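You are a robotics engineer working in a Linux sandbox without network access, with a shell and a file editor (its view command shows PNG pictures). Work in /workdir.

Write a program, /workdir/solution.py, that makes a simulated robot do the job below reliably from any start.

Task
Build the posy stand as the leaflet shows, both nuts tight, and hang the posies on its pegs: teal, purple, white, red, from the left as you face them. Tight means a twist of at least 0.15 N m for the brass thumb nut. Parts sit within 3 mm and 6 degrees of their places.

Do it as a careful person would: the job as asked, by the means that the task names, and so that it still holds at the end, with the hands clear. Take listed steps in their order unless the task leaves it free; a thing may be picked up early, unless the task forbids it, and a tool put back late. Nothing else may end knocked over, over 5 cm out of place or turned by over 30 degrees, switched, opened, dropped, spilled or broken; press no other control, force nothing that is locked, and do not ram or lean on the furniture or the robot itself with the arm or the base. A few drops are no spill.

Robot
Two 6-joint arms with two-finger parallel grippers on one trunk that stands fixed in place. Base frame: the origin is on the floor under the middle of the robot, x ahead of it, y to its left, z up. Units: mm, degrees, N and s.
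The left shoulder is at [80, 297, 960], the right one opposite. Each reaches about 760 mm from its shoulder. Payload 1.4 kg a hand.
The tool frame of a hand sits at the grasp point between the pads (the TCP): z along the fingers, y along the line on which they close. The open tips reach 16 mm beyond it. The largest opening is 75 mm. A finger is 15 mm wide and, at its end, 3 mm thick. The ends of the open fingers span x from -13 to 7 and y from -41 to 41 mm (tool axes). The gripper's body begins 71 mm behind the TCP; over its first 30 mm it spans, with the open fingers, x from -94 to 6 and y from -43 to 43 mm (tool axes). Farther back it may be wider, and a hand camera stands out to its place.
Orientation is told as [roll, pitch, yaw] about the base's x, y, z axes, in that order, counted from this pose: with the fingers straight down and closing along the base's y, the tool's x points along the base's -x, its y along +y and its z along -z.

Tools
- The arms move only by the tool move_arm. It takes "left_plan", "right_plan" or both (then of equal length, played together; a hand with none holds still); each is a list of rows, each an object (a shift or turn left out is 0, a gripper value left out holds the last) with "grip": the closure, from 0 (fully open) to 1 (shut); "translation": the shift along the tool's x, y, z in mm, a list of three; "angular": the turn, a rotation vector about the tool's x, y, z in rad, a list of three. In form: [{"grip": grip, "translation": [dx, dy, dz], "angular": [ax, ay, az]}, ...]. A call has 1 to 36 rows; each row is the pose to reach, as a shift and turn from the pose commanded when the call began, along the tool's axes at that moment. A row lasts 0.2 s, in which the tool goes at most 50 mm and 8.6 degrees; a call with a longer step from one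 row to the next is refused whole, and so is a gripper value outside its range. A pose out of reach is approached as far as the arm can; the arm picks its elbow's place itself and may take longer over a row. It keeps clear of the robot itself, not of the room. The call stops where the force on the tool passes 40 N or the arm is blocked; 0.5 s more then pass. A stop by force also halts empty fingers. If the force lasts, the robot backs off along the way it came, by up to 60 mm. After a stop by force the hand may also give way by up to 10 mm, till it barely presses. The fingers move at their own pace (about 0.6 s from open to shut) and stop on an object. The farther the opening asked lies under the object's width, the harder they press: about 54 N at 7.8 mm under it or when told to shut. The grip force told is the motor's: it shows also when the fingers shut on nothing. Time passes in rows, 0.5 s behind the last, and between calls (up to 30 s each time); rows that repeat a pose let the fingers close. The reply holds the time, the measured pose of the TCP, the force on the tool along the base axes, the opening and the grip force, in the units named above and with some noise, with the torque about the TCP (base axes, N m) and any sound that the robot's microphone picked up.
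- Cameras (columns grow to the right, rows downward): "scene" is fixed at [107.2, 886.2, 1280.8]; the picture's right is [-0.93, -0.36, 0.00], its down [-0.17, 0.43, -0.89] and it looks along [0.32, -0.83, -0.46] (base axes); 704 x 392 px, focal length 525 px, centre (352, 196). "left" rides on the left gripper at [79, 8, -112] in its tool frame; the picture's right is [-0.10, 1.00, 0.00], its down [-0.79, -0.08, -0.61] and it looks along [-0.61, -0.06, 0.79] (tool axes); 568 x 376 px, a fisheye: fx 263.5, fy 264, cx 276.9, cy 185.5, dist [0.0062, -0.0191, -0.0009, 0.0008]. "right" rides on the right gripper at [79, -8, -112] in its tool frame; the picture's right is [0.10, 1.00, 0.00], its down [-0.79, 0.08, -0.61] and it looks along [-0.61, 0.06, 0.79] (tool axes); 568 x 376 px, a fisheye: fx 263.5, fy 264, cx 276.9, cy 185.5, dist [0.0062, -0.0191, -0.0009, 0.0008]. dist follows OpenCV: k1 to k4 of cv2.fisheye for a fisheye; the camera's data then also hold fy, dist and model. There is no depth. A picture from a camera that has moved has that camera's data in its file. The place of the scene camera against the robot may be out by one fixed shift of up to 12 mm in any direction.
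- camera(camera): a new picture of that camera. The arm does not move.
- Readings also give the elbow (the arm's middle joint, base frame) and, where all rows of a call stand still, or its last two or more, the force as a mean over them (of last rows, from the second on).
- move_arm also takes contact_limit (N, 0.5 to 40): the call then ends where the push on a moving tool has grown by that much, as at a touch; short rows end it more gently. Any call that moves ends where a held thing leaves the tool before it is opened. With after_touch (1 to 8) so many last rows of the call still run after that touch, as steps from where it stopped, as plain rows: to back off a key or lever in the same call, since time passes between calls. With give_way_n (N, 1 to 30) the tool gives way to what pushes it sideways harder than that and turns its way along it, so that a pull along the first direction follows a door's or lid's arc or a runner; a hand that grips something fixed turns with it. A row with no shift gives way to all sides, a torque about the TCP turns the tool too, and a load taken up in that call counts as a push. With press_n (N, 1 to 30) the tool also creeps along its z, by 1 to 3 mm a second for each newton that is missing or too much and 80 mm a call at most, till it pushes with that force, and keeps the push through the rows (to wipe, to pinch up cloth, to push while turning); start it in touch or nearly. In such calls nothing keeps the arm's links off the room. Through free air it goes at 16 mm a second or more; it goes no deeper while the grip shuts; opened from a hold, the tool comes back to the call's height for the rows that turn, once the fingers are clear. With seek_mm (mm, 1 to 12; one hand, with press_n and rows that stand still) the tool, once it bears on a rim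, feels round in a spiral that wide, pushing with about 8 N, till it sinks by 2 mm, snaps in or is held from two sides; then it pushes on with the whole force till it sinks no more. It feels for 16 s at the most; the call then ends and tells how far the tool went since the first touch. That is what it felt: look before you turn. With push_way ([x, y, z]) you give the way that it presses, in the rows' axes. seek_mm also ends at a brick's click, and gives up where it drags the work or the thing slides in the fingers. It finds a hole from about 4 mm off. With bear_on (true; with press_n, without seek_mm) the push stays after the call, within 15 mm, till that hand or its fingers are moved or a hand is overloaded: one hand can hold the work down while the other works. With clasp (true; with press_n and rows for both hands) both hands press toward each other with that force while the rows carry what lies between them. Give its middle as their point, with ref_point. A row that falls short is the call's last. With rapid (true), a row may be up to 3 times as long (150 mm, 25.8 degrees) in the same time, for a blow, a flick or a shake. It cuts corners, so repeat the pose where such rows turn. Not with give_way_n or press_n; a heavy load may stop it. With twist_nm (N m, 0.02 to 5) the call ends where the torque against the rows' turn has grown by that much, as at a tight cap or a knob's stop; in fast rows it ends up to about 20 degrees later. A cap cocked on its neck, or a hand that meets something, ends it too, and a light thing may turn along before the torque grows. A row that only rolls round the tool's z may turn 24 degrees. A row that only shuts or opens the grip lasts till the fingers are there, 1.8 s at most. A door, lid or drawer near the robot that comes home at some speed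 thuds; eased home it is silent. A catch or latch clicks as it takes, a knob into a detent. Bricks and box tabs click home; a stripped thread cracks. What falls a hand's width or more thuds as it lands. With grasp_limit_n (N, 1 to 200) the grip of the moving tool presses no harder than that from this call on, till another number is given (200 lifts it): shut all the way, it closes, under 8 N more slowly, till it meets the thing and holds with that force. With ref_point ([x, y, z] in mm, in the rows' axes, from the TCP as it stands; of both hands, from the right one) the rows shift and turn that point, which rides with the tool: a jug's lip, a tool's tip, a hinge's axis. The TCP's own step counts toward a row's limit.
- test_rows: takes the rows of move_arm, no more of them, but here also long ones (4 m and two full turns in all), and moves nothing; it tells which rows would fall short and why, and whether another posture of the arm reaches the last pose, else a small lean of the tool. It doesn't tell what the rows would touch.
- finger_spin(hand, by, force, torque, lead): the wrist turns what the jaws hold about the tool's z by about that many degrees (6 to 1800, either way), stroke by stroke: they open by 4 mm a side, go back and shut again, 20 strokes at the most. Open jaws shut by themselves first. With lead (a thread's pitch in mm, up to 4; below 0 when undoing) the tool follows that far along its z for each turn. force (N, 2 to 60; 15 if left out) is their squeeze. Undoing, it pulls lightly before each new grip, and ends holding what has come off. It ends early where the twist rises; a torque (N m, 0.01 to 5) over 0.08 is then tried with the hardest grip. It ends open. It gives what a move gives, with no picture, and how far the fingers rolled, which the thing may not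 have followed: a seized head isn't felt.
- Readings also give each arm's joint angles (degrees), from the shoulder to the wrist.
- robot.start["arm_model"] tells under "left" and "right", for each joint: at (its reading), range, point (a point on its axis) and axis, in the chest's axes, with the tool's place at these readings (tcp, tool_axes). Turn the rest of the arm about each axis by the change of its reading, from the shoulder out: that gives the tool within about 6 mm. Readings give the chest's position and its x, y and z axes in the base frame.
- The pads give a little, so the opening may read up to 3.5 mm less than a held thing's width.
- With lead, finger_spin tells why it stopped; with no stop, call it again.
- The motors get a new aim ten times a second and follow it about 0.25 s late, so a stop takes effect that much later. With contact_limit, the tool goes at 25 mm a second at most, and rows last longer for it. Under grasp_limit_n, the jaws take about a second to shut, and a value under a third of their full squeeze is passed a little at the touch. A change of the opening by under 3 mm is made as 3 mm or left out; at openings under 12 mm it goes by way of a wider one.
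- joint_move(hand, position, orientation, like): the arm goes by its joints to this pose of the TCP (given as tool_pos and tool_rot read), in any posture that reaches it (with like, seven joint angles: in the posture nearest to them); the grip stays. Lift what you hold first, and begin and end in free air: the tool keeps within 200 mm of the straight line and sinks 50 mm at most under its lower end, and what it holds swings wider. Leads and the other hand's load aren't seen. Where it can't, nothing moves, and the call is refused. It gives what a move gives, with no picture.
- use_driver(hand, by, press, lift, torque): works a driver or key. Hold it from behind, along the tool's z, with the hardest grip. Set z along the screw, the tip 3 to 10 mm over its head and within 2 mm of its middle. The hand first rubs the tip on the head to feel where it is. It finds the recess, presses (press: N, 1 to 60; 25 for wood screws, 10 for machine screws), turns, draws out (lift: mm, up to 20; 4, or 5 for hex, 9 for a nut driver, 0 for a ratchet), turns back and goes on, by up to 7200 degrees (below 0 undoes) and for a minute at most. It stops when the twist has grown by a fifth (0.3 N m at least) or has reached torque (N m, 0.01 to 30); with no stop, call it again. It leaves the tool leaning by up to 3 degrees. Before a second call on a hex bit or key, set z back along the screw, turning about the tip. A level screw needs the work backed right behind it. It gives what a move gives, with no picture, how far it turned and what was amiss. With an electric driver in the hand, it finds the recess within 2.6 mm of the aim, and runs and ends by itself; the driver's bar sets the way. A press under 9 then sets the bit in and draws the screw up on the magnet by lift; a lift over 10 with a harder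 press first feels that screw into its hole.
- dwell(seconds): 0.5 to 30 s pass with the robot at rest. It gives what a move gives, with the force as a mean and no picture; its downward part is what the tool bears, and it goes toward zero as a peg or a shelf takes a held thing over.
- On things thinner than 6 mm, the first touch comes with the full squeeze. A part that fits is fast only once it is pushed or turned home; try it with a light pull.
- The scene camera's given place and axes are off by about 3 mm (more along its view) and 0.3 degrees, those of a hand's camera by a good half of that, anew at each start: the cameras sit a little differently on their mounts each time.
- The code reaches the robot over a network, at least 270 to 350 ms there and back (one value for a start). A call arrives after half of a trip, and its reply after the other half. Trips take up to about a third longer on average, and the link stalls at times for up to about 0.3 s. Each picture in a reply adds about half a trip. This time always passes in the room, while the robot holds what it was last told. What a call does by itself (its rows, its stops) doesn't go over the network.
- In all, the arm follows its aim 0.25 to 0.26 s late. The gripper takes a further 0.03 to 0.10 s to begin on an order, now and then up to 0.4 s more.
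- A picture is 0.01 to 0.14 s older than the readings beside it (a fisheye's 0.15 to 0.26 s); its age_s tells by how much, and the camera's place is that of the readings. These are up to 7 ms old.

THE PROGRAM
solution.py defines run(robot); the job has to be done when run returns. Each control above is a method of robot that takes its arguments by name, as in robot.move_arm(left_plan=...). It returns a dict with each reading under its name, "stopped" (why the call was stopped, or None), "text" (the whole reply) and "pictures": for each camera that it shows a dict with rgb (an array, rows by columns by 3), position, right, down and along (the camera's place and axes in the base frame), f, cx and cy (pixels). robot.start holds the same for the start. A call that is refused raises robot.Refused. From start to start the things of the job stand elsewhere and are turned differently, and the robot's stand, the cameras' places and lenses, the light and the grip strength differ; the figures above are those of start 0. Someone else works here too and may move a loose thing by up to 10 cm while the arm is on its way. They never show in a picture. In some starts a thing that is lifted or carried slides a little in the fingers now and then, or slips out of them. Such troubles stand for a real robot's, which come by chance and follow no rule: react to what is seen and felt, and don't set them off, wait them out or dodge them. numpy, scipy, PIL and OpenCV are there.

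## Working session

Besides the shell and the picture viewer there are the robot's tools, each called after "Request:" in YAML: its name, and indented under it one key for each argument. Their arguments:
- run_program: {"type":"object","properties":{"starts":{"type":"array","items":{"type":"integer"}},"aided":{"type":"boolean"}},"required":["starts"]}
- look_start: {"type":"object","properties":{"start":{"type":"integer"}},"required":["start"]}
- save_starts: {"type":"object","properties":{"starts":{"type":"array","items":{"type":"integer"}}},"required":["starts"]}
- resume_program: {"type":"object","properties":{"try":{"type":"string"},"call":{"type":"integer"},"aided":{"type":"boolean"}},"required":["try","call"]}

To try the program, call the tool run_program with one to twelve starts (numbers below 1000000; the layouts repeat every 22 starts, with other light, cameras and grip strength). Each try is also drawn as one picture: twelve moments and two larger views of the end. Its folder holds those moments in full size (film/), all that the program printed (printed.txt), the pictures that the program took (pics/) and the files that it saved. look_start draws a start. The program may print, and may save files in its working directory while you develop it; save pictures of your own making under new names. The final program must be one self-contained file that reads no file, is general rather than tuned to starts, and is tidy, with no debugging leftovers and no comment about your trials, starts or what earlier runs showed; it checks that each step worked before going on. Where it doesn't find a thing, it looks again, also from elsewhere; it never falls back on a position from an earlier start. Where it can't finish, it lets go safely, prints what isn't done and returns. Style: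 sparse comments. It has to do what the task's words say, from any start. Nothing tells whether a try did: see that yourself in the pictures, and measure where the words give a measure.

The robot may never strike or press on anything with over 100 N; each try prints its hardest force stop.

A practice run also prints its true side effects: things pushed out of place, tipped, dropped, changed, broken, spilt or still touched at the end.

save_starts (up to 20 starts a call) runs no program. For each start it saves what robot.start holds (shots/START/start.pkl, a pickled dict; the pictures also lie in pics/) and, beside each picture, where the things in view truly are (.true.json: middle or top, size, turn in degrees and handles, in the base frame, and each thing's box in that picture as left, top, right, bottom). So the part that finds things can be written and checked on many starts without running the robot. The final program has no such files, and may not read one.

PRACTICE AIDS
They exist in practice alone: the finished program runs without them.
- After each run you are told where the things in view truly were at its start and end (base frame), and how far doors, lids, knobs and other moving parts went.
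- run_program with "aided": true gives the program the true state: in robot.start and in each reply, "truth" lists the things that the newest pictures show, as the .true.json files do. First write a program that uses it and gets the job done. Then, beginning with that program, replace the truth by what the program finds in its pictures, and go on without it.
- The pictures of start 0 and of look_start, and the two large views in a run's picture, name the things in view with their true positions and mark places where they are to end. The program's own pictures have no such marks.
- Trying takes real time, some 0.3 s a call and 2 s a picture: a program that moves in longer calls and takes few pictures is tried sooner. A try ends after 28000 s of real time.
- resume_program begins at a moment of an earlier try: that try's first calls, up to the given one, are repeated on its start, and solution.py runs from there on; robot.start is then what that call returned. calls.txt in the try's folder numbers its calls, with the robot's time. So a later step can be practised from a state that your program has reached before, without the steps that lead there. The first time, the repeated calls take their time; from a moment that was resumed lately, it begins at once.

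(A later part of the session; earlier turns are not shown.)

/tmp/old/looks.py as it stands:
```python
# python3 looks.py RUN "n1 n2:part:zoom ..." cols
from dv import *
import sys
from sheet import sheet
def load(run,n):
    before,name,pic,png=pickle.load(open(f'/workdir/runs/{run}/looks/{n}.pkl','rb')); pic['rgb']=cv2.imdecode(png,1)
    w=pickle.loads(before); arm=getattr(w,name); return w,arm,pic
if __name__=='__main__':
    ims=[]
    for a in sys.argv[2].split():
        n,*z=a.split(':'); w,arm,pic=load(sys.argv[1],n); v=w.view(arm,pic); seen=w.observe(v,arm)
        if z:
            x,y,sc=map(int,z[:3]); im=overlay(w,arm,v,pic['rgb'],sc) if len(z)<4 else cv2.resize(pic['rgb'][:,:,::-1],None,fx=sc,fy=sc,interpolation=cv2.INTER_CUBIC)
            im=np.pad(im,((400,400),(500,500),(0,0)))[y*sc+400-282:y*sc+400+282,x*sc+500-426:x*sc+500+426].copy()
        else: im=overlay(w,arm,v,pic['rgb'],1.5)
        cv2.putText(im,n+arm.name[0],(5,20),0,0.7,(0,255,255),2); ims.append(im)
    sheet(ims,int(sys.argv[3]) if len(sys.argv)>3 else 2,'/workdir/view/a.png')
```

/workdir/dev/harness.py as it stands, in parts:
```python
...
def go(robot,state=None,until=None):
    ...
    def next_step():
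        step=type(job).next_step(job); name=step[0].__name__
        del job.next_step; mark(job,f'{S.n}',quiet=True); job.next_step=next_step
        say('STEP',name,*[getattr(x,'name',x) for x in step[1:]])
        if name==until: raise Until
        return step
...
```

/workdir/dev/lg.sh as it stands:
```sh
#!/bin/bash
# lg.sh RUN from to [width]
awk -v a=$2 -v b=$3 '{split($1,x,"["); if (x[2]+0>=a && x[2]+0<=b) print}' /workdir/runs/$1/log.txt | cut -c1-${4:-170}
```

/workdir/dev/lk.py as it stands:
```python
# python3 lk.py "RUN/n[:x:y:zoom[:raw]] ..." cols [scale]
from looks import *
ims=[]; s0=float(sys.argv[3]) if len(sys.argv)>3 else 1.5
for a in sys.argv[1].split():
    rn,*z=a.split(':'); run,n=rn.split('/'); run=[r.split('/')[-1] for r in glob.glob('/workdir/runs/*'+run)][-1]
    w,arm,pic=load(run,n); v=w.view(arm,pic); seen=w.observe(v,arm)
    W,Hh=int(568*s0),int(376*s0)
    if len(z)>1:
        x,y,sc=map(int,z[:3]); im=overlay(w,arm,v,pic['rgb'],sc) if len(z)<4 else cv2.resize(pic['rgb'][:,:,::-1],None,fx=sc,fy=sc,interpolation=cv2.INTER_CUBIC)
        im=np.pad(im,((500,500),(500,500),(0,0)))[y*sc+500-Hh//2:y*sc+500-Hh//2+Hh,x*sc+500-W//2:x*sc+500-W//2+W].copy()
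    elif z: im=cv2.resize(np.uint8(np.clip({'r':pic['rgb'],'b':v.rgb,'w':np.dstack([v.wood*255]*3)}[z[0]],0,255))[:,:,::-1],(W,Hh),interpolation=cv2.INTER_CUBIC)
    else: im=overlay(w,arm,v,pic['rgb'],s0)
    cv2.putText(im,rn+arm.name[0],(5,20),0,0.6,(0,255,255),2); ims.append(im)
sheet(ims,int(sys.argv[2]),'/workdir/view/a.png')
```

```bash
cd /workdir/dev; sed -i "s/say('STEP'/log('STEP'/" harness.py; cat ins.py; ./lg.sh 042_start247 123 236 140 | grep -v "^\[[0-9 ]*\] > \(align\|check_hold\)" | head -150
```

```text
# python3 ins.py RUN from to : per look, estimate of the held part's tip against its target, and the truth
from looks import *
import re
run=[r.split('/')[-1] for r in glob.glob('/workdir/runs/*'+sys.argv[1])][-1]; a,b=int(sys.argv[2]),int(sys.argv[3])
ns=sorted(int(re.findall(r'(\d+)\.pkl',f)[0]) for f in glob.glob(f'/workdir/runs/{run}/looks/*.pkl'))
for n in [n for n in ns if a<=n<=b]:
    w,arm,pic=load(run,n); v=w.view(arm,pic); seen=w.observe(v,arm)
    h=[x for x in w.arms if x.held]
    if not h: continue
    p=h[0].held; L,C=w.state.doubt(w.base,[p]); L=L[0]
    s=f"{n}{arm.name[0]} "+' '.join(f"{q.name}{'+' if r else '!'}{q.edge.match:.2f}" for q,r in seen.items() if r is not None and q in (p,w.base,*w.posts))
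    if p.kind is POST:
        t=place(L); s+=f" | tip {(t-[np.sign(t[0])*SPAN,0,BASE_TOP]).round(1)} sd {np.sqrt(np.diag(C))[:3].round(1)} lean {(L[:2,0]/DEG).round(1)} turn {wrap(np.arctan2(L[1,1],L[0,1])/DEG,90):.1f}"
    if p.kind is RAIL:
        for q in w.posts:
            t=carry(inv(p.pose)@q.pose,STUD_TIP*X); s+=f" | {(np.array([np.sign(t[0])*SPAN,0,0])-t).round(1)}"
        s+=f" roll {L[2,1]/DEG:.1f}"
    try:
        T=json.load(open(f'/workdir/runs/{run}/looks/{n}.json'))
        s+=' || '+' '.join(f"{[int(c) for c in t['centre']]}{int(t['yaw'])}/{t['tilt']}" for t in T if 'stand base' in t['name'] or (p.name in t['name'] and t['centre'][2]>870))
    except Exception: pass
    print(s)
[123 359] look left base+0.99/0.96 post+0.87/0.76 post+1.00/1.00 teal+0.70/0.62 red+0.70/0.68 0.4s
[123 359] STEP plant_post post -1
[123 359] > plant_post post -1
[123 359] > pick left post
[124 362]   play left 2 [ 414.1 -138.2  842.5    2.4  -78.5    3.5] lag [-0.01 -0.36 -0.39  0.6   0.02 -0.23] F [0.0, 0.0, -0.3] T 0.0 w 45.
[126 372]   play left 38 [525.3 212.8 805.9   0.2 -42.8  -1.4] lag [ 0.16  0.43 -0.45  0.17 -0.25  0.29] F [-0.9, -0.2, 1.7] T 0.06 w 45.3
[126 372] > confirm left post
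[127 372] look left base+0.81/0.46 post+1.00/1.00 0.4s
[128 374]   play left 2 [524.1 212.  806.1   0.1 -42.8  -1.4] lag [ 0.16  0.43 -0.45  0.17 -0.25  0.29] F [-0.6, -0.2, -0.5] T 0.02 w 45.3
[129 377]   play left 12 [526.3 215.1 786.9   0.3 -42.6  -1.4] lag [ 0.09 -0.02 -0.12  0.08 -0.16  0.18] F [-0.2, -1.5, -0.6] T 0.01 w 45.3
[130 381]   play left 14 [527.3 215.4 759.5   0.1 -42.7  -1.5] lag [-0.05  0.01  0.06 -0.29  0.14  0.02] F [0.1, -0.1, -1.0] T 0.0 w 45.3
[131 383]   play left 2 [527.7 215.6 759.9   0.  -42.7  -1.5] lag [-0.12  0.04  0.04 -0.19  0.28 -0.05] F [-0.4, 0.3, -0.1] T 0.01 w 21.2
[132 385]   play left 10 [526.3 216.  801.5   0.1 -42.6  -1.5] lag [-0.   -0.51 -0.71 -0.03  0.05  0.02] F [-0.1, 0.6, -1.5] T 0.0 w 21.2
[132 385] > put_down left
[133 390]   play left 18 [373.8 262.6 804.5   0.1 -42.6  -1.6] lag [-0.06 -0.32 -0.06 -0.73  0.11 -0.18] F [-0.2, 0.6, -0.3] T -0.02 w 21.2
[134 390] look left base+0.69/0.43 rail+0.95/0.84 post+0.82/0.44 post+1.00/1.00 teal+0.64/0.72 0.4s
[135 394]   play left 9 [373.5 261.9 769.7   0.1 -43.1  -1.6] lag [ 0.1   0.14 -0.36 -0.27  0.05 -0.16] F [0.1, 0.4, 0.0] T -0.03 w 21.2
[136 396]   play left 6 [373.6 261.4 760.    0.1 -43.   -1.7] lag [ 0.13  0.21 -0.23 -0.5   0.08 -0.21] F [0.3, 0.6, 0.1] T -0.06 w 21.2
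[137 397]   play left 2 [375.1 261.4 761.1  -0.3 -43.5  -1. ] lag [ 0.07  0.29 -0.24 -0.14  0.01  0.23] F [0.4, -0.4, -0.6] T -0.02 w 34.2
[138 400]   play left 10 [375.2 261.4 804.5  -0.3 -43.3  -1.1] lag [-0.01 -0.46 -0.13  0.24  0.07 -0.06] F [-0.9, -0.7, -0.4] T -0.01 w 34.2
[138 400] > pick left post
[139 402]   play left 2 [375.6 260.9 804.9  -0.1 -43.5  -1.2] lag [ 0.21 -0.43 -0.17  0.43 -0.23  0.01] F [1.4, 0.1, -0.6] T -0.04 w 45.2
[141 414]   play left 46 [341.2 262.1 807.7  -0.2  20.6  -0.7] lag [-0.19  0.32 -0.1   0.03  0.25  0.34] F [-0.9, 0.1, 0.5] T 0.07 w 45.2
[141 414] > confirm left post
[142 414] look left base+0.87/0.70 rail+0.95/0.86 post+0.96/0.73 nut+0.98/0.95 0.3s
[143 416]   play left 2 [343.  262.  807.6  -0.2  20.6  -0.8] lag [-0.19  0.34 -0.13  0.05  0.25  0.34] F [-0.1, 0.0, -0.6] T 0.01 w 45.2
[144 419]   play left 12 [339.3 262.  789.5  -0.1  20.8  -1.7] lag [ 0.05  0.06 -0.11  0.04 -0.01 -0.1 ] F [-0.2, 0.3, -0.4] T 0.0 w 45.2
[145 423]   play left 14 [339.1 262.3 761.2  -0.2  21.   -1.3] lag [-0.12 -0.1   0.03 -0.08  0.19  0.05] F [-1.7, 0.7, 1.4] T -0.01 w 45.2
[146 424]   play left 2 [339.3 262.1 761.2  -0.3  21.1  -1.6] lag [-0.05 -0.14  0.1  -0.13  0.2  -0.16] F [0.3, -0.3, 0.3] T 0.0 w 21.3
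[147 427]   play left 10 [338.9 262.4 803.   -0.2  21.2  -1.5] lag [-0.05 -0.66 -0.21  0.65 -0.05  0.04] F [0.6, -0.8, -1.3] T 0.03 w 21.3
[149 439]   play left 51 [446.6 143.2 866.8   0.6 -68.6 -85.6] lag [ 0.14  0.13 -0.19 -0.52 -0.98 -0.04] F [-0.3, 0.1, 0.3] T 0.03 w 21.3
[149 439] > watch left
[150 440]   play right 2 [ 514.6 -228.6  853.4   19.   -45.3   20.4] lag [ 0.05  0.    0.1  -0.12  0.05  0.19] F [-0.2, 0.6, -0.1] T 0.01 w 
[152 452]   play right 49 [383.6  47.8 868.4  -3.9 -49.7 -17.3] lag [ 0.19  0.32 -0.   -0.44 -0.49 -0.15] F [-0.3, -1.4, 0.1] T 0.0 w 0.0
[152 452] > insert left
[153 452] look left base+0.99/0.98 rail+1.00/0.96 post+0.92/0.74 teal+0.63/0.71 purple+0.88/0.87 white+0.68/0.69 nut+0.94/0.95 nut+0.98/0.95
[154 452] look right base+0.68/0.43 post+0.98/0.88 post+1.00/1.00 teal+0.75/0.74 white+0.97/0.92 red+0.72/0.72 0.5s
[155 458]   play left 14 [448.1 143.4 834.5   1.2 -69.5 -86.3] lag [-0.1  -0.36 -0.22 -0.04 -0.31 -0.12] F [-0.4, 0.0, -0.1] T 0.03 w 21.3
[156 458] look left base+0.98/0.93 rail+0.98/0.96 post+0.98/0.87 purple!0.56/0.60 white+0.73/0.78 nut+0.92/0.82 0.3s
[157 458] look right base+0.65/0.44 post+0.97/0.74 post+1.00/1.00 teal+0.74/0.71 white+1.00/1.00 red+0.66/0.68 0.2s
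[158 464]   play left 16 [450.3 142.1 830.9   2.3 -70.5 -87.5] lag [-0.29  0.44  0.04 -0.03  0.73  0.52] F [-0.6, -0.1, 1.8] T -0.03 w 21.3
[159 464] look left base+0.95/0.87 rail+0.95/0.91 post+1.00/1.00 purple!0.49/0.53 white+0.75/0.79 nut+0.79/0.60 0.3s
[160 464] look right base+0.67/0.45 post+0.97/0.93 post+1.00/1.00 teal+0.80/0.77 white+0.97/0.92 red+0.65/0.67 0.3s
[161 467]   play left 7 [447.  142.1 835.5   0.6 -69.7 -86.2] lag [-0.16 -0.55 -0.4   0.27  0.01  0.03] F [0.9, 0.1, -0.7] T 0.01 w 21.3
[162 467] look left base+0.93/0.85 rail+0.97/0.91 post+1.00/1.00 purple+0.65/0.67 white+0.73/0.77 nut+0.92/0.83 0.2s
[163 467] look right base+0.66/0.47 post+0.97/0.91 post+1.00/1.00 teal+0.71/0.69 white+0.88/0.80 red!0.58/0.60 0.2s
[164 472]   play left 10 [447.9 142.  833.8   1.5 -69.1 -87. ] lag [-0.   -0.26 -0.28  0.08 -0.66  0.03] F [-0.1, -0.7, -0.3] T -0.02 w 21.3
[165 472] look left base+0.98/0.84 rail+0.97/0.95 post+1.00/1.00 purple!0.57/0.55 white+0.76/0.79 nut+0.94/0.85 0.2s
[166 472] look right base+0.67/0.51 post+0.96/0.89 post+1.00/1.00 teal+0.75/0.73 white+0.93/0.85 red+0.66/0.68 0.2s
[167 477]   play left 16 [448.4 141.8 829.7   0.8 -70.5 -86.5] lag [-0.31  0.3   0.24 -1.12  0.8   0.01] F [-0.6, 1.8, 1.0] T -0.02 w 21.3
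[168 477] look left base+0.95/0.79 rail+0.93/0.89 post+1.00/1.00 purple!0.49/0.53 white+0.86/0.87 nut+0.83/0.66 0.3s
[169 477] look right base+0.63/0.43 post+0.97/0.90 post+1.00/1.00 teal+0.75/0.70 white+0.93/0.85 red+0.64/0.67 0.3s
[170 481]   play left 7 [446.5 141.5 835.7  -0.4 -69.8 -85.3] lag [-0.11 -0.59 -0.25  0.01  0.03  0.28] F [-0.2, -0.3, -1.9] T -0.01 w 21.3
[171 481] look left base+0.91/0.82 rail+0.94/0.74 post+0.93/0.85 purple!0.34/0.43 white+0.74/0.78 nut+0.88/0.73 0.3s
[172 481] look right base+0.66/0.45 post+0.98/0.95 post+1.00/1.00 teal+0.74/0.70 white+0.96/0.92 red+0.70/0.71 0.4s
[173 486]   play left 10 [447.9 140.8 835.2   1.6 -69.4 -87.4] lag [ 0.02 -0.23 -0.03 -0.41 -0.43 -0.21] F [-0.7, -0.7, -1.0] T 0.0 w 21.3
[174 486] look left base+0.93/0.85 rail+0.96/0.78 post+0.95/0.78 purple+0.62/0.66 white+0.71/0.76 nut+0.92/0.84 0.3s
[175 486] look right base+0.66/0.43 post+0.97/0.91 post+1.00/1.00 teal+0.77/0.72 white+1.00/1.00 red+0.69/0.70 0.3s
[176 492]   play left 16 [448.7 140.4 830.5   1.4 -70.8 -87.2] lag [-0.28  0.47 -0.08 -0.26  1.07  0.55] F [0.9, 0.7, 0.5] T -0.05 w 21.3
[177 492] look left base+0.92/0.77 rail+0.95/0.91 post+0.93/0.68 purple!0.48/0.53 white+0.79/0.82 nut+0.81/0.63 0.4s
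[178 492] look right base+0.63/0.41 post+0.94/0.84 post+1.00/1.00 teal+0.76/0.71 white+0.93/0.85 red+0.72/0.71 0.3s
[179 496]   play left 7 [447.7 140.3 836.    1.3 -70.1 -87.1] lag [-0.12 -0.54 -0.66  1.33  0.42  0.67] F [0.4, 0.5, -1.9] T 0.01 w 21.3
[180 496] look left base+0.94/0.84 rail+0.97/0.95 post+0.93/0.68 purple!0.52/0.52 white+0.78/0.81 nut+0.91/0.78 0.3s
[181 496] look right base+0.64/0.41 post+0.96/0.94 post+1.00/1.00 teal+0.76/0.71 white+1.00/1.00 red+0.70/0.70 0.2s
[182 500]   play left 10 [449.  142.3 835.1   1.9 -69.4 -87.8] lag [ 0.   -0.2  -0.12 -0.03 -0.41  0.03] F [0.6, 0.6, -0.1] T 0.02 w 21.3
[183 503]   play left 10 [448.1 143.1 833.9   1.5 -69.1 -87.5] lag [-0.05 -0.41  0.24 -1.12 -0.5  -0.84] F [0.8, 0.3, -1.4] T -0.01 w 21.3
[184 503] look left base+0.88/0.67 rail+0.98/0.97 post+0.79/0.13 purple!0.54/0.57 white+0.63/0.69 nut+0.93/0.85 0.2s
[185 503] look right base+0.66/0.44 post+0.91/0.52 post+1.00/1.00 teal+0.76/0.72 white+0.93/0.85 red+0.76/0.76 0.2s
[186 509]   play left 16 [448.2 142.8 822.5   0.6 -69.5 -86.5] lag [-0.04 -0.32  0.13 -1.14 -0.25 -0.44] F [0.8, 0.1, -1.4] T 0.02 w 21.3
[187 509] look left base+0.86/0.57 rail+0.91/0.86 post+1.00/1.00 purple!0.46/0.55 white+0.70/0.73 nut+0.80/0.60 0.3s
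[188 509] look right base+0.64/0.47 post+0.98/0.94 post+1.00/1.00 teal+0.74/0.69 white+0.97/0.92 red+0.76/0.78 0.6s
[188 509] > press_home left
[189 515]   play left 15 [448.1 142.1 813.5   0.6 -69.6 -86.3] lag [-0.03  0.1   0.18 -0.61  0.37 -0.04] F [0.0, -0.3, 0.1] T -0.03 w 21.3
[190 515] look left base+0.77/0.33 rail+0.93/0.87 post+0.82/0.20 purple+0.79/0.82 white+0.67/0.72 nut+0.77/0.59 0.3s
[191 515] look right base+0.60/0.46 post+0.91/0.36 post+1.00/1.00 teal+0.80/0.77 white+1.00/1.00 red+0.64/0.65 0.7s
[192 520]   play left 12 [448.3 142.4 813.1   0.1 -70.2 -85.7] lag [-0.28  0.51  0.33 -0.49  1.74  0.11] F [-1.1, 0.8, 2.9] T -0.03 w 21.3
[193 520] look left base+0.79/0.32 rail+0.94/0.91 post+0.80/0.25 purple+0.69/0.72 white+0.65/0.68 nut+0.83/0.71 0.3s
[194 520] look right base+0.68/0.49 post+0.92/0.39 post+0.99/0.95 teal+0.76/0.71 white+1.00/1.00 red+0.71/0.70 0.4s
[195 525]   play left 13 [448.4 142.8 812.7  -0.2 -70.  -85.3] lag [-0.29  1.19  0.53  0.05  3.03  0.32] F [0.0, 1.1, 3.7] T 0.03 w 21.3
[196 525] look left base+0.77/0.36 rail+0.91/0.85 post+0.82/0.35 purple+0.76/0.79 white+0.62/0.62 nut+0.80/0.65 0.3s
[197 525] look right base+0.63/0.40 post+0.93/0.42 post+1.00/1.00 teal+0.76/0.71 white+1.00/1.00 red+0.72/0.71 0.4s
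[198 530]   play left 10 [448.5 142.6 813.    0.1 -70.1 -85.6] lag [-0.27  1.2   0.57 -0.05  3.14  0.13] F [-0.8, -0.3, 5.8] T -0.02 w 21.3
[199 530] look left base+0.78/0.35 rail+0.92/0.87 post+0.81/0.31 purple+0.79/0.82 white+0.61/0.66 nut+0.83/0.70 0.4s
[200 530] look right base+0.64/0.45 post+0.94/0.49 post+1.00/1.00 teal+0.77/0.73 white+1.00/1.00 red+0.68/0.70 0.4s
[200 530] SETBACK in press_home : the post sticks on its way home
[201 537]   play left 21 [442.7 145.8 850.8  -3.4 -66.1 -81.5] lag [ 0.2  -1.67 -0.43 -0.94 -2.59 -0.52] F [-0.2, -1.5, -4.5] T 0.06 w 21.3
[201 537] > lay_aside left
[201 537] > put_down left
[202 543]   play right 27 [ 271.2 -389.8 1009.9   -0.5   -9.9  -20.2] lag [-0.47 -0.37  0.3  -0.09  0.69 -0.71] F [0.6, -0.5, 0.3] T -0.04 w
[203 552] STOPPED stopped in row 36 (left hand): the held thing left the tool; the commanded pose is now the measured one
[203 552]   play left 56 [372.  228.5 817.9 -29.3  -3.8 -13.3] lag [0. 0. 0. 0. 0. 0.] F [-0.2, 1.1, 1.5] T -0.01 w 0.0
[203 552] SETBACK in put_down : the post slipped out
[203 552] > review
[203 552] > expect post
[203 552] > inspect
[204 556]   play left 16 [ 273.   390.5 1009.4   -0.   -10.6   20.5] lag [ 0.07 -0.13 -0.03  0.08  0.03 -0.01] F [0.2, -0.4, -0.2] T -0.03 w
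[205 557]   play right 2 [ 270.7 -390.3 1009.8   -0.5   -9.8  -20.1] lag [-0.33 -0.39  0.29 -0.15  0.65 -0.47] F [-0.5, -0.2, -0.5] T 0.0 w 
[206 565]   play right 35 [439.7 -60.5 874.  -30.1 -45.5  36.7] lag [ 0.5  -0.32  0.25 -0.55 -0.27 -0.15] F [-1.4, -0.5, -0.1] T 0.02 w 0.0
[207 565] look right base!0.13/0.04 post!0.09/0.03 0.3s
[207 565] > inspect
[208 567]   play right 2 [439.7 -60.4 874.1 -30.1 -45.5  36.7] lag [ 0.49 -0.32  0.28 -0.59 -0.26 -0.16] F [-0.5, -1.4, 0.3] T 0.01 w 0.0
[209 571]   play right 14 [427.6 -72.  893.4  28.  -65.6 -12.6] lag [ 0.22 -1.06  0.4  -0.15  0.15  0.24] F [0.8, 0.5, 0.7] T 0.02 w 0.0
[210 571] look right post!0.07/0.07 red!0.97/0.90 0.3s
[210 571] > inspect
[211 573]   play right 2 [427.4 -71.9 893.3  28.  -65.6 -12.5] lag [ 0.22 -1.06  0.35 -0.09  0.05  0.28] F [0.8, 0.7, -0.4] T -0.01 w 0.0
[212 576]   play right 9 [400.9 -72.5 894.4  30.1 -76.4 -14.8] lag [ 0.67 -0.3   0.42 -0.72 -0.57 -0.29] F [0.2, -0.8, 0.3] T 0.04 w 0.0
[213 576] look right post!0.09/0.03 0.3s
[213 576] > inspect
[214 578]   play right 2 [400.9 -72.5 894.4  30.1 -76.4 -14.8] lag [ 0.67 -0.3   0.42 -0.72 -0.57 -0.29] F [0.5, 0.7, 0.6] T -0.02 w 0.0
[215 582]   play right 14 [391.7 -98.2 890.1  24.8 -69.9  13.5] lag [-0.07 -0.76  0.47 -0.27  0.74  0.07] F [0.6, 0.2, -0.4] T -0.02 w 0.0
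[216 582] look right base!0.48/0.20 post!0.11/0.05 0.4s
[216 582] > inspect
[217 584]   play right 2 [391.7 -98.3 890.1  24.8 -69.9  13.5] lag [-0.05 -0.75  0.46 -0.27  0.72  0.08] F [-0.2, 0.4, -1.1] T 0.0 w 0.0
[218 587]   play right 10 [406.9 -95.  883.3   0.2 -79.4  23.3] lag [ 0.43  0.05  0.36 -1.05 -0.26 -0.02] F [0.2, 0.8, 0.2] T 0.0 w 0.0
[219 587] look right  1.7s
[219 587] SETBACK in expect : the post isn't in its place
[219 587] > review
[219 587] > expect
[219 587] > inspect
[221 600]   play right 43 [ 271.4 -389.8 1008.5   -0.6   -9.6  -20. ] lag [-0.58 -0.62  0.17  0.02  0.75 -0.62] F [0.4, 0.7, -0.2] T -0.03 w
[222 601]   play left 2 [ 273.   391.4 1010.2   -0.1  -10.6   20.5] lag [-0.19 -0.23  0.25 -0.1   0.18 -0.27] F [0.8, -0.4, -0.8] T 0.03 w 0
[223 605]   play left 16 [430.  255.5 853.3   5.7   3.9  14.2] lag [-0.22  0.54 -0.35  0.01  0.11 -0.24] F [-1.8, 0.7, -0.3] T -0.03 w 0.0
[224 605] look left base!0.19/0.11 0.5s
[224 605] > inspect
[225 607]   play left 2 [430.1 255.5 853.3   5.7   3.9  14.2] lag [-0.22  0.52 -0.31 -0.01  0.11 -0.25] F [-0.2, 1.0, 1.0] T -0.02 w 0.0
[226 610]   play left 11 [450.1 214.4 877.4 -25.6   1.8  14.4] lag [ 0.07 -0.43  0.24 -0.07 -0.11  0.18] F [0.7, 0.8, 0.5] T 0.02 w 0.0
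[227 610] SETBACK in inspect : the base isn't where it was
[227 610] > inspect
[228 616]   play left 15 [ 274.1  390.2 1009.6   -0.3  -10.8   20.4] lag [ 0.04 -0.17  0.06  0.19  0.34 -0.15] F [0.5, -0.1, -0.1] T -0.01 w
[229 617]   play right 2 [ 271.5 -389.9 1008.9   -0.6   -9.6  -20. ] lag [-0.57 -0.65  0.3  -0.07  0.75 -0.6 ] F [0.4, 0.2, -0.2] T -0.02 w 
[230 622]   play right 22 [477.8 -63.2 844.7  17.2  -0.8 -33.9] lag [ 1.14  0.19  0.83 -0.76  2.41  0.54] F [-0.3, -2.2, 0.5] T 0.02 w 0.0
[231 622] look right teal+0.98/0.93 red+0.89/0.73 4.3s
[231 622] > inspect
[232 633]   play right 22 [ 272.7 -389.  1008.7   -0.2   -9.9  -20.4] lag [-0.55 -0.5   0.25  0.22  0.48 -0.86] F [0.5, 0.5, 0.9] T 0.03 w 0
[233 634]   play left 2 [ 273.9  390.3 1009.6   -0.3  -10.9   20.4] lag [-0.   -0.05 -0.04  0.28  0.35 -0.19] F [0.6, -0.2, 0.2] T 0.0 w 0.0
[234 642] STOPPED stopped in row 36 (left hand): the arm was blocked (hand on something outside); the commanded pose is now the measured one
[234 642]   play left 36 [417.5  45.  971.4  39.5  11.4 -93. ] lag [0. 0. 0. 0. 0. 0.] F [0.8, 3.3, 4.9] T -0.08 w 0.0
[234 642] SETBACK in inspect : stopped in row 36 (left hand): the arm was blocked (hand on something outside); the commanded pose is now the
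[234 642] > inspect
[235 650]   play left 35 [280.6 379.7 975.4  -2.3  -5.9  18.4] lag [ 1.68 -4.95 -3.59  3.53  2.17 -0.44] F [0.1, -0.2, 0.7] T -0.02 w 0.0
[236 652]   play right 2 [ 273.  -389.  1008.6   -0.1   -9.9  -20.4] lag [-0.51 -0.56  0.28  0.25  0.37 -0.82] F [-0.3, -0.2, 0.1] T 0.04 w 
```

```bash
cd /workdir/dev; export OMP_NUM_THREADS=1 OPENBLAS_NUM_THREADS=1; python3 ins.py 042_start247 150 201 | cut -c1-200; python3 lk.py "042_start247/187 042_start247/188 042_start247/199 042_start247/200" 2 1.5
```

```text
153l base+0.99 post+0.92 | tip [-0.8 -1.4 36.4] sd [0.4 0.4 1.3] lean [1.  0.2] turn 0.1 || [462, -5, 753]-85/0 [450, 129, 916]-175/0
154r base+0.68 post+0.98 post+1.00 | tip [-0.5 -1.3 36.5] sd [0.3 0.4 0.3] lean [0.6 0.2] turn 0.2 || [462, -5, 753]-85/0 [450, 129, 916]-175/0
156l base+0.98 post+0.98 | tip [-0.3  1.   3.8] sd [0.3 0.3 0.5] lean [-0.2 -0.1] turn 0.2 || [462, -5, 753]-85/0 [452, 131, 884]-175/1
157r base+0.65 post+0.97 post+1.00 | tip [-0.5  1.   3.9] sd [0.3 0.3 0.3] lean [-0.3 -0. ] turn 0.3 || [462, -5, 753]-85/0 [452, 131, 884]-175/1
159l base+0.95 post+1.00 | tip [-0.5  3.   1. ] sd [0.4 0.3 1.1] lean [ 0.6 -0.4] turn 0.1 || [462, -5, 753]-85/0 [453, 131, 881]-175/2
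160r base+0.67 post+0.97 post+1.00 | tip [1.4 3.  1.3] sd [0.3 0.3 0.3] lean [-1.3 -0.3] turn 0.2 || [462, -5, 753]-85/0 [453, 131, 881]-175/2
162l base+0.93 post+1.00 | tip [-0.2 -0.8  5.2] sd [0.3 0.3 0.5] lean [-0.3  0.2] turn 0.0 || [462, -5, 753]-85/0 [450, 130, 884]-176/0
163r base+0.66 post+0.97 post+1.00 | tip [-0.  -0.7  5.3] sd [0.2 0.3 0.3] lean [-0.3  0.2] turn 0.1 || [462, -5, 753]-85/0 [450, 130, 884]-176/0
165l base+0.98 post+1.00 | tip [0.4 0.1 3.8] sd [0.2 0.3 0.4] lean [ 0.2 -0.1] turn -0.0 || [462, -5, 753]-85/0 [451, 129, 883]-176/0
166r base+0.67 post+0.96 post+1.00 | tip [0.6 0.1 3.8] sd [0.2 0.3 0.3] lean [ 0.2 -0.1] turn -0.0 || [462, -5, 753]-85/0 [451, 128, 883]-176/0
168l base+0.95 post+1.00 | tip [0.2 0.9 0. ] sd [0.5 0.3 1.8] lean [-0.7  0.2] turn 0.0 || [462, -5, 753]-85/0 [452, 131, 879]-176/1
169r base+0.63 post+0.97 post+1.00 | tip [0.8 0.9 0.2] sd [0.3 0.3 0.3] lean [-1.2  0.2] turn 0.0 || [462, -5, 753]-85/0 [452, 131, 879]-176/1
171l base+0.91 post+0.93 | tip [ 0.5 -1.8  5.7] sd [0.3 0.3 0.5] lean [-0.4  0.6] turn 0.0 || [462, -5, 753]-85/0 [450, 129, 885]-176/1
172r base+0.66 post+0.98 post+1.00 | tip [ 1.1 -1.8  5.7] sd [0.2 0.3 0.3] lean [-0.5  0.6] turn 0.1 || [462, -5, 753]-85/0 [450, 129, 885]-176/1
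174l base+0.93 post+0.95 | tip [1.3 0.1 5.1] sd [0.2 0.3 0.4] lean [-0.  -0.1] turn -0.2 || [462, -5, 753]-85/0 [451, 128, 884]-176/1
175r base+0.66 post+0.97 post+1.00 | tip [1.5 0.2 5.2] sd [0.2 0.3 0.3] lean [-0.  -0.1] turn -0.1 || [462, -5, 753]-85/0 [451, 128, 884]-176/1
177l base+0.92 post+0.93 | tip [3.1 0.9 1.3] sd [0.5 0.3 1.7] lean [-1.8  0.1] turn 0.1 || [462, -5, 753]-85/0 [452, 130, 880]-176/2
178r base+0.63 post+0.94 post+1.00 | tip [3.1 0.9 1.5] sd [0.3 0.3 0.3] lean [-1.7  0.1] turn 0.1 || [462, -5, 753]-85/0 [452, 130, 880]-176/2
180l base+0.94 post+0.93 | tip [ 2.4 -0.3  6.1] sd [0.3 0.3 0.5] lean [-0.9  0.1] turn 0.0 || [462, -5, 753]-85/0 [451, 129, 885]-176/1
181r base+0.64 post+0.96 post+1.00 | tip [ 2.5 -0.2  6.1] sd [0.2 0.3 0.3] lean [-0.8  0.1] turn 0.1 || [462, -5, 753]-85/0 [451, 129, 885]-176/1
184l base+0.88 post+0.79 | tip [-0.6  0.2  4.1] sd [0.3 0.3 0.4] lean [ 0.1 -0. ] turn -0.3 || [462, -5, 753]-85/0 [451, 129, 881]-176/1
185r base+0.66 post+0.91 post+1.00 | tip [-0.5  0.2  4. ] sd [0.3 0.3 0.3] lean [0.2 0. ] turn -0.3 || [462, -5, 753]-85/0 [451, 129, 881]-176/1
187l base+0.86 post+1.00 | tip [ 0.3  0.1 -9.6] sd [0.5 0.3 2. ] lean [-0.9  0.3] turn 0.0 || [462, -5, 753]-85/0
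188r base+0.64 post+0.98 post+1.00 | tip [-0.6  0.2 -9.6] sd [0.3 0.3 0.3] lean [-0.   0.3] turn 0.0 || [462, -5, 753]-85/0
190l base+0.77 post+0.82 | tip [  0.4  -0.2 -15.9] sd [0.6 0.3 2.3] lean [-0.7  0.3] turn 0.2 || [462, -5, 753]-85/0
191r base+0.60 post+0.91 post+1.00 | tip [ -0.7  -0.1 -16. ] sd [0.4 0.3 0.3] lean [0.  0.3] turn 0.2 || [462, -5, 753]-85/0
193l base+0.79 post+0.80 | tip [  0.2   0.1 -15.8] sd [0.6 0.3 2.3] lean [-1.1  0.5] turn 0.4 || [462, -5, 753]-85/0
194r base+0.68 post+0.92 post+0.99 | tip [ -0.3   0.1 -16. ] sd [0.4 0.3 0.3] lean [-0.6  0.5] turn 0.4 || [462, -5, 753]-85/0
196l base+0.77 post+0.82 | tip [ -0.1   0.  -15.9] sd [0.6 0.3 2.3] lean [-0.9  0.5] turn 0.4 || [462, -5, 753]-85/0
197r base+0.63 post+0.93 post+1.00 | tip [ -0.4  -0.  -16.1] sd [0.4 0.3 0.3] lean [-0.4  0.6] turn 0.4 || [462, -5, 753]-85/0
199l base+0.78 post+0.81 | tip [  0.1   0.2 -15.8] sd [0.6 0.3 2.2] lean [-1.   0.4] turn 0.4 || [462, -5, 753]-85/0
200r base+0.64 post+0.94 post+1.00 | tip [ -0.4   0.1 -16. ] sd [0.4 0.3 0.3] lean [-0.4  0.4] turn 0.4 || [462, -5, 753]-85/0
```

View /workdir/view/a.png

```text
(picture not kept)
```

```bash
cd /workdir/dev; grep -n "known\|sure\|DROPPED" ../runs/042_start250/log.txt | cut -c1-150 | head -40; echo; ./lg.sh 042_start240 660 678 170; cat r1.py
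```

```text
8:[8 17]    base known [511.  46. 753.] yaw 87 tilt 0 | true ([523.0, 57.0, 753.0], 91.0, 0)
9:[8 17]    rail known [393.  30. 751.] yaw 87 tilt 0 | true ([422.0, 34.0, 751.0], 91.0, 0)
10:[8 17]    post known [483. 249. 751.] yaw -1 tilt 0 | true ([488.0, 256.0, 751.0], -88.0, 90)
11:[8 17]    white known [ 237. -151.  751.] yaw -8 tilt 1 | true ([304.0, -157.0, 751.0], -94.0, 90)
12:[8 17]    nut known [309. -30. 747.] yaw 0 tilt 0 | true ([327.0, -30.0, 747.0], 37.0, 0)
13:[8 17]    nut known [290.  39. 747.] yaw -1 tilt 0 | true ([303.0, 38.0, 747.0], 42.0, 0)
16:[10 27]    teal known [ 481. -254.  751.] yaw -24 tilt 1 | true ([527.0, -263.0, 751.0], -110.0, 90)
17:[10 27]    red known [ 412. -182.  751.] yaw 5 tilt 0 | true ([461.0, -170.0, 751.0], -84.0, 90)
20:[12 36]    rail sure [404.  26. 751.] yaw 89 tilt 0 | true ([422.0, 34.0, 751.0], 91.0, 0)
21:[12 36]    post sure [484. 247. 751.] yaw 1 tilt 0 | true ([488.0, 256.0, 751.0], -88.0, 90)
24:[14 50]    nut sure [320. -39. 747.] yaw -0 tilt 0 | true ([327.0, -30.0, 747.0], 37.0, 0)
25:[14 50]    nut sure [298.  29. 747.] yaw 0 tilt 0 | true ([303.0, 38.0, 747.0], 42.0, 0)
33:[21 84]    base sure [522.  47. 753.] yaw 90 tilt 0 | true ([523.0, 57.0, 753.0], 91.0, 0)
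34:[21 84]    teal sure [ 479. -259.  749.] yaw -21 tilt 2 | true ([527.0, -263.0, 751.0], -110.0, 90)
37:[23 91]    post known [585. 333. 751.] yaw 24 tilt 0 | true ([586.0, 349.0, 751.0], -65.0, 90)
40:[25 98]    purple known [ 293. -270.  751.] yaw 8 tilt 1 | true ([338.0, -256.0, 751.0], -82.0, 90)
43:[27 108]    white sure [ 258. -162.  750.] yaw -4 tilt 1 | true ([304.0, -157.0, 751.0], -94.0, 90)
48:[31 125]    purple sure [ 291. -269.  751.] yaw 8 tilt 1 | true ([338.0, -256.0, 751.0], -82.0, 90)
49:[31 125]    red sure [ 415. -185.  750.] yaw 7 tilt 1 | true ([461.0, -170.0, 751.0], -84.0, 90)
189:[140 488]    post known [638. 489. 751.] yaw -180 tilt 0 | true ([586.0, 349.0, 751.0], -65.0, 90)
194:[143 498]    post DROPPED [638. 489. 751.] yaw -180 tilt 0 | true ([586.0, 349.0, 751.0], -65.0, 90)

[660 1915]   play right 14 [ 469.5 -217.6  759.1   -0.1  -14.6   -1.5] lag [ 0.04 -0.33  0.18 -0.01  0.14  0.14] F [0.1, -0.1, -0.5] T 0.02 w 33.8
[661 1918]   play right 10 [ 470.2 -217.1  760.1    0.1  -14.7   -1.8] lag [ 0.01 -0.29  0.28 -0.09  0.11 -0.14] F [1.2, 0.2, 0.4] T 0.02 w 33.8
[662 1920]   play right 2 [ 470.3 -217.1  760.1    0.2  -14.5   -1.8] lag [ 0.06 -0.34  0.39 -0.23 -0.03 -0.1 ] F [-0.1, 0.7, 0.4] T 0.0 w 13.7
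[663 1923]   play right 9 [ 468.5 -217.   801.6   -0.   -14.1   -1.7] lag [-0.03 -0.74  0.13  0.07  0.14  0.07] F [0.0, 0.3, 0.0] T 0.02 w 13.7
[663 1923] > put_down right
[664 1927]   play right 19 [ 433.8 -212.4  804.3   -0.3  -13.5  -50.7] lag [ 0.13 -0.62  0.56 -0.26 -0.1   0.52] F [0.1, 0.7, 0.4] T -0.02 w 13.3
[664 1927] > check_hold right
[665 1927] look right base+1.00/1.00 post+0.93/0.93 0.2s
[666 1927] look right base+1.00/1.00 post+0.93/0.93 0.2s
[667 1930]   play right 6 [ 434.7 -212.   771.6    0.3  -13.7  -51.3] lag [ 0.13  0.16  0.36 -0.31 -0.12  0.08] F [-0.8, 0.3, 0.4] T 0.03 w 13.3
[668 1932]   play right 6 [ 435.8 -212.   761.5    0.3  -13.7  -51.3] lag [ 0.15  0.01  0.62 -0.41 -0.13  0.1 ] F [0.4, -0.7, -0.4] T -0.04 w 13.0
[669 1934]   play right 2 [ 435.1 -212.5  760.8    0.1  -13.8  -51.3] lag [ 0.11 -0.04  0.52 -0.4   0.06  0.05] F [-0.7, -0.5, 0.4] T 0.0 w 24.1
[670 1936]   play right 8 [ 433.4 -213.1  802.6   -0.5  -13.5  -51.1] lag [ 0.09 -0.85  0.38 -0.24  0.07  0.16] F [0.1, 0.8, -1.1] T 0.01 w 24.1
[670 1936] > inspect
[671 1942]   play left 24 [ 271.7  389.5 1010.1   -0.1  -10.3   19.8] lag [ 0.16 -0.14  0.12  0.12  0.03 -0.1 ] F [0.5, 0.4, 0.4] T 0.01 w 0.0
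[672 1944]   play right 2 [ 434.8 -212.7  804.5   -0.1  -13.5  -51.3] lag [ 0.16 -0.63  0.53 -0.28 -0.1   0.1 ] F [1.5, 0.1, -0.5] T 0.0 w 0.0
[673 1948]   play right 20 [ 452.8 -220.4  862.8    1.2   -1.3   11.4] lag [ 0.01 -0.15  0.33 -0.03  0.12 -0.24] F [0.0, 0.3, -0.1] T 0.03 w 0.0
[674 1948] look right base+0.93/0.89 rail+0.82/0.64 post+0.99/0.97 0.6s
[674 1948]    red known [ 399. -175.  759.] yaw -49 tilt 3 | true ([431.0, -201.0, 751.0], -141.0, 90)
[674 1948] > inspect
[675 1951]   play right 2 [ 452.3 -220.   863.4    1.1   -1.3   11.5] lag [ 0.01 -0.15  0.33 -0.03  0.12 -0.24] F [-1.0, -0.5, -0.1] T 0.0 w 0.0
[676 1956]   play right 21 [ 481.9 -149.4  836.2   26.7  -20.7  -53.8] lag [ 0.03 -0.59  0.32 -0.24 -0.03  0.33] F [0.7, 0.8, 0.3] T -0.02 w 0.0
[677 1956] look right post+0.85/0.17 red+1.00/1.00 0.6s
[677 1956]    red sure [ 402. -173.  750.] yaw -51 tilt 1 | true ([431.0, -201.0, 751.0], -141.0, 90)
[677 1956] > pick right red
[678 1959]   play right 2 [ 482.3 -150.5  837.6   27.1  -20.6  -54. ] lag [ 0.08 -0.51  0.33 -0.07 -0.09  0.24] F [1.8, 0.6, 0.0] T 0.02 w 44.6
# r1.py RUN "n.." KIND : astray recognition of candidates
from looks import *
import time
run=[r.split('/')[-1] for r in glob.glob('/workdir/runs/*'+sys.argv[1])][-1]; kind=globals()[sys.argv[3]]; ims=[]
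for n in sys.argv[2].split():
    w,arm,pic=load(run,n); v=w.view(arm,pic)
    for p in w.parts:
        if p.kind is kind and p.parent is None: p.known=p.sure=False
    w.measure(v,arm,[p for p in w.parts if p.known]); cam=arm.camera.pose
    v2=v.without([(k,U) for k,U in w.around(arm,[]) if k.length>=kind.length])
    try: print(n,'truth',[(t['centre'],t['yaw'],t['tilt']) for t in json.load(open(f'/workdir/runs/{run}/looks/{n}.json')) if kind.name in t['name']])
    except FileNotFoundError: pass
    for T in candidates(v2,cam,kind):
        t=time.time(); e,worth,lead=w.recognise(v2,cam,kind,T,True,[a for a in w.around(arm,[]) if a[0] is not BASE])
        if worth>0.6:
            P=cam@e.pose; print('   ',carry(P,kind.middle).round(),'up',P[:3,2].round(2),'x',P[:3,0].round(2),f'worth {worth:.2f} lead {lead:.2f} dist {norm(place(e.pose)):.0f} elev {np.arcsin(unit(place(cam-P))[2])/DEG:.0f} {time.time()-t:.1f}s')
            sc=int(np.clip(130/np.ptp(e.uv,axis=0).max()*1.6,1,8)); c=e.uv.mean(0)
            im=cv2.resize(pic['rgb'][:,:,::-1],None,fx=sc,fy=sc,interpolation=cv2.INTER_CUBIC); raw=im.copy()
            for uv,o,k,s in zip(e.uv,e.offset,e.quality,e.sort): cv2.circle(im,tuple(np.int32(((uv+.5)*sc-.5)*16)),24,((0,255,0),(255,255,0),(255,0,255))[s] if abs(o)<1.2 and k>0.3 else (0,0,255),-1,cv2.LINE_AA,4)
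            for x in (raw,im):
                x=np.pad(x,((140,140),(140,140),(0,0)))[int(c[1]*sc):int(c[1]*sc)+280,int(c[0]*sc):int(c[0]*sc)+280].copy(); cv2.putText(x,f'{n} {worth:.2f} {lead:.2f} up {P[2,2]:.1f}',(3,15),0,0.5,(0,255,255),1); ims.append(x)
if ims: sheet(ims[:24],6,'/workdir/view/a.png')
```

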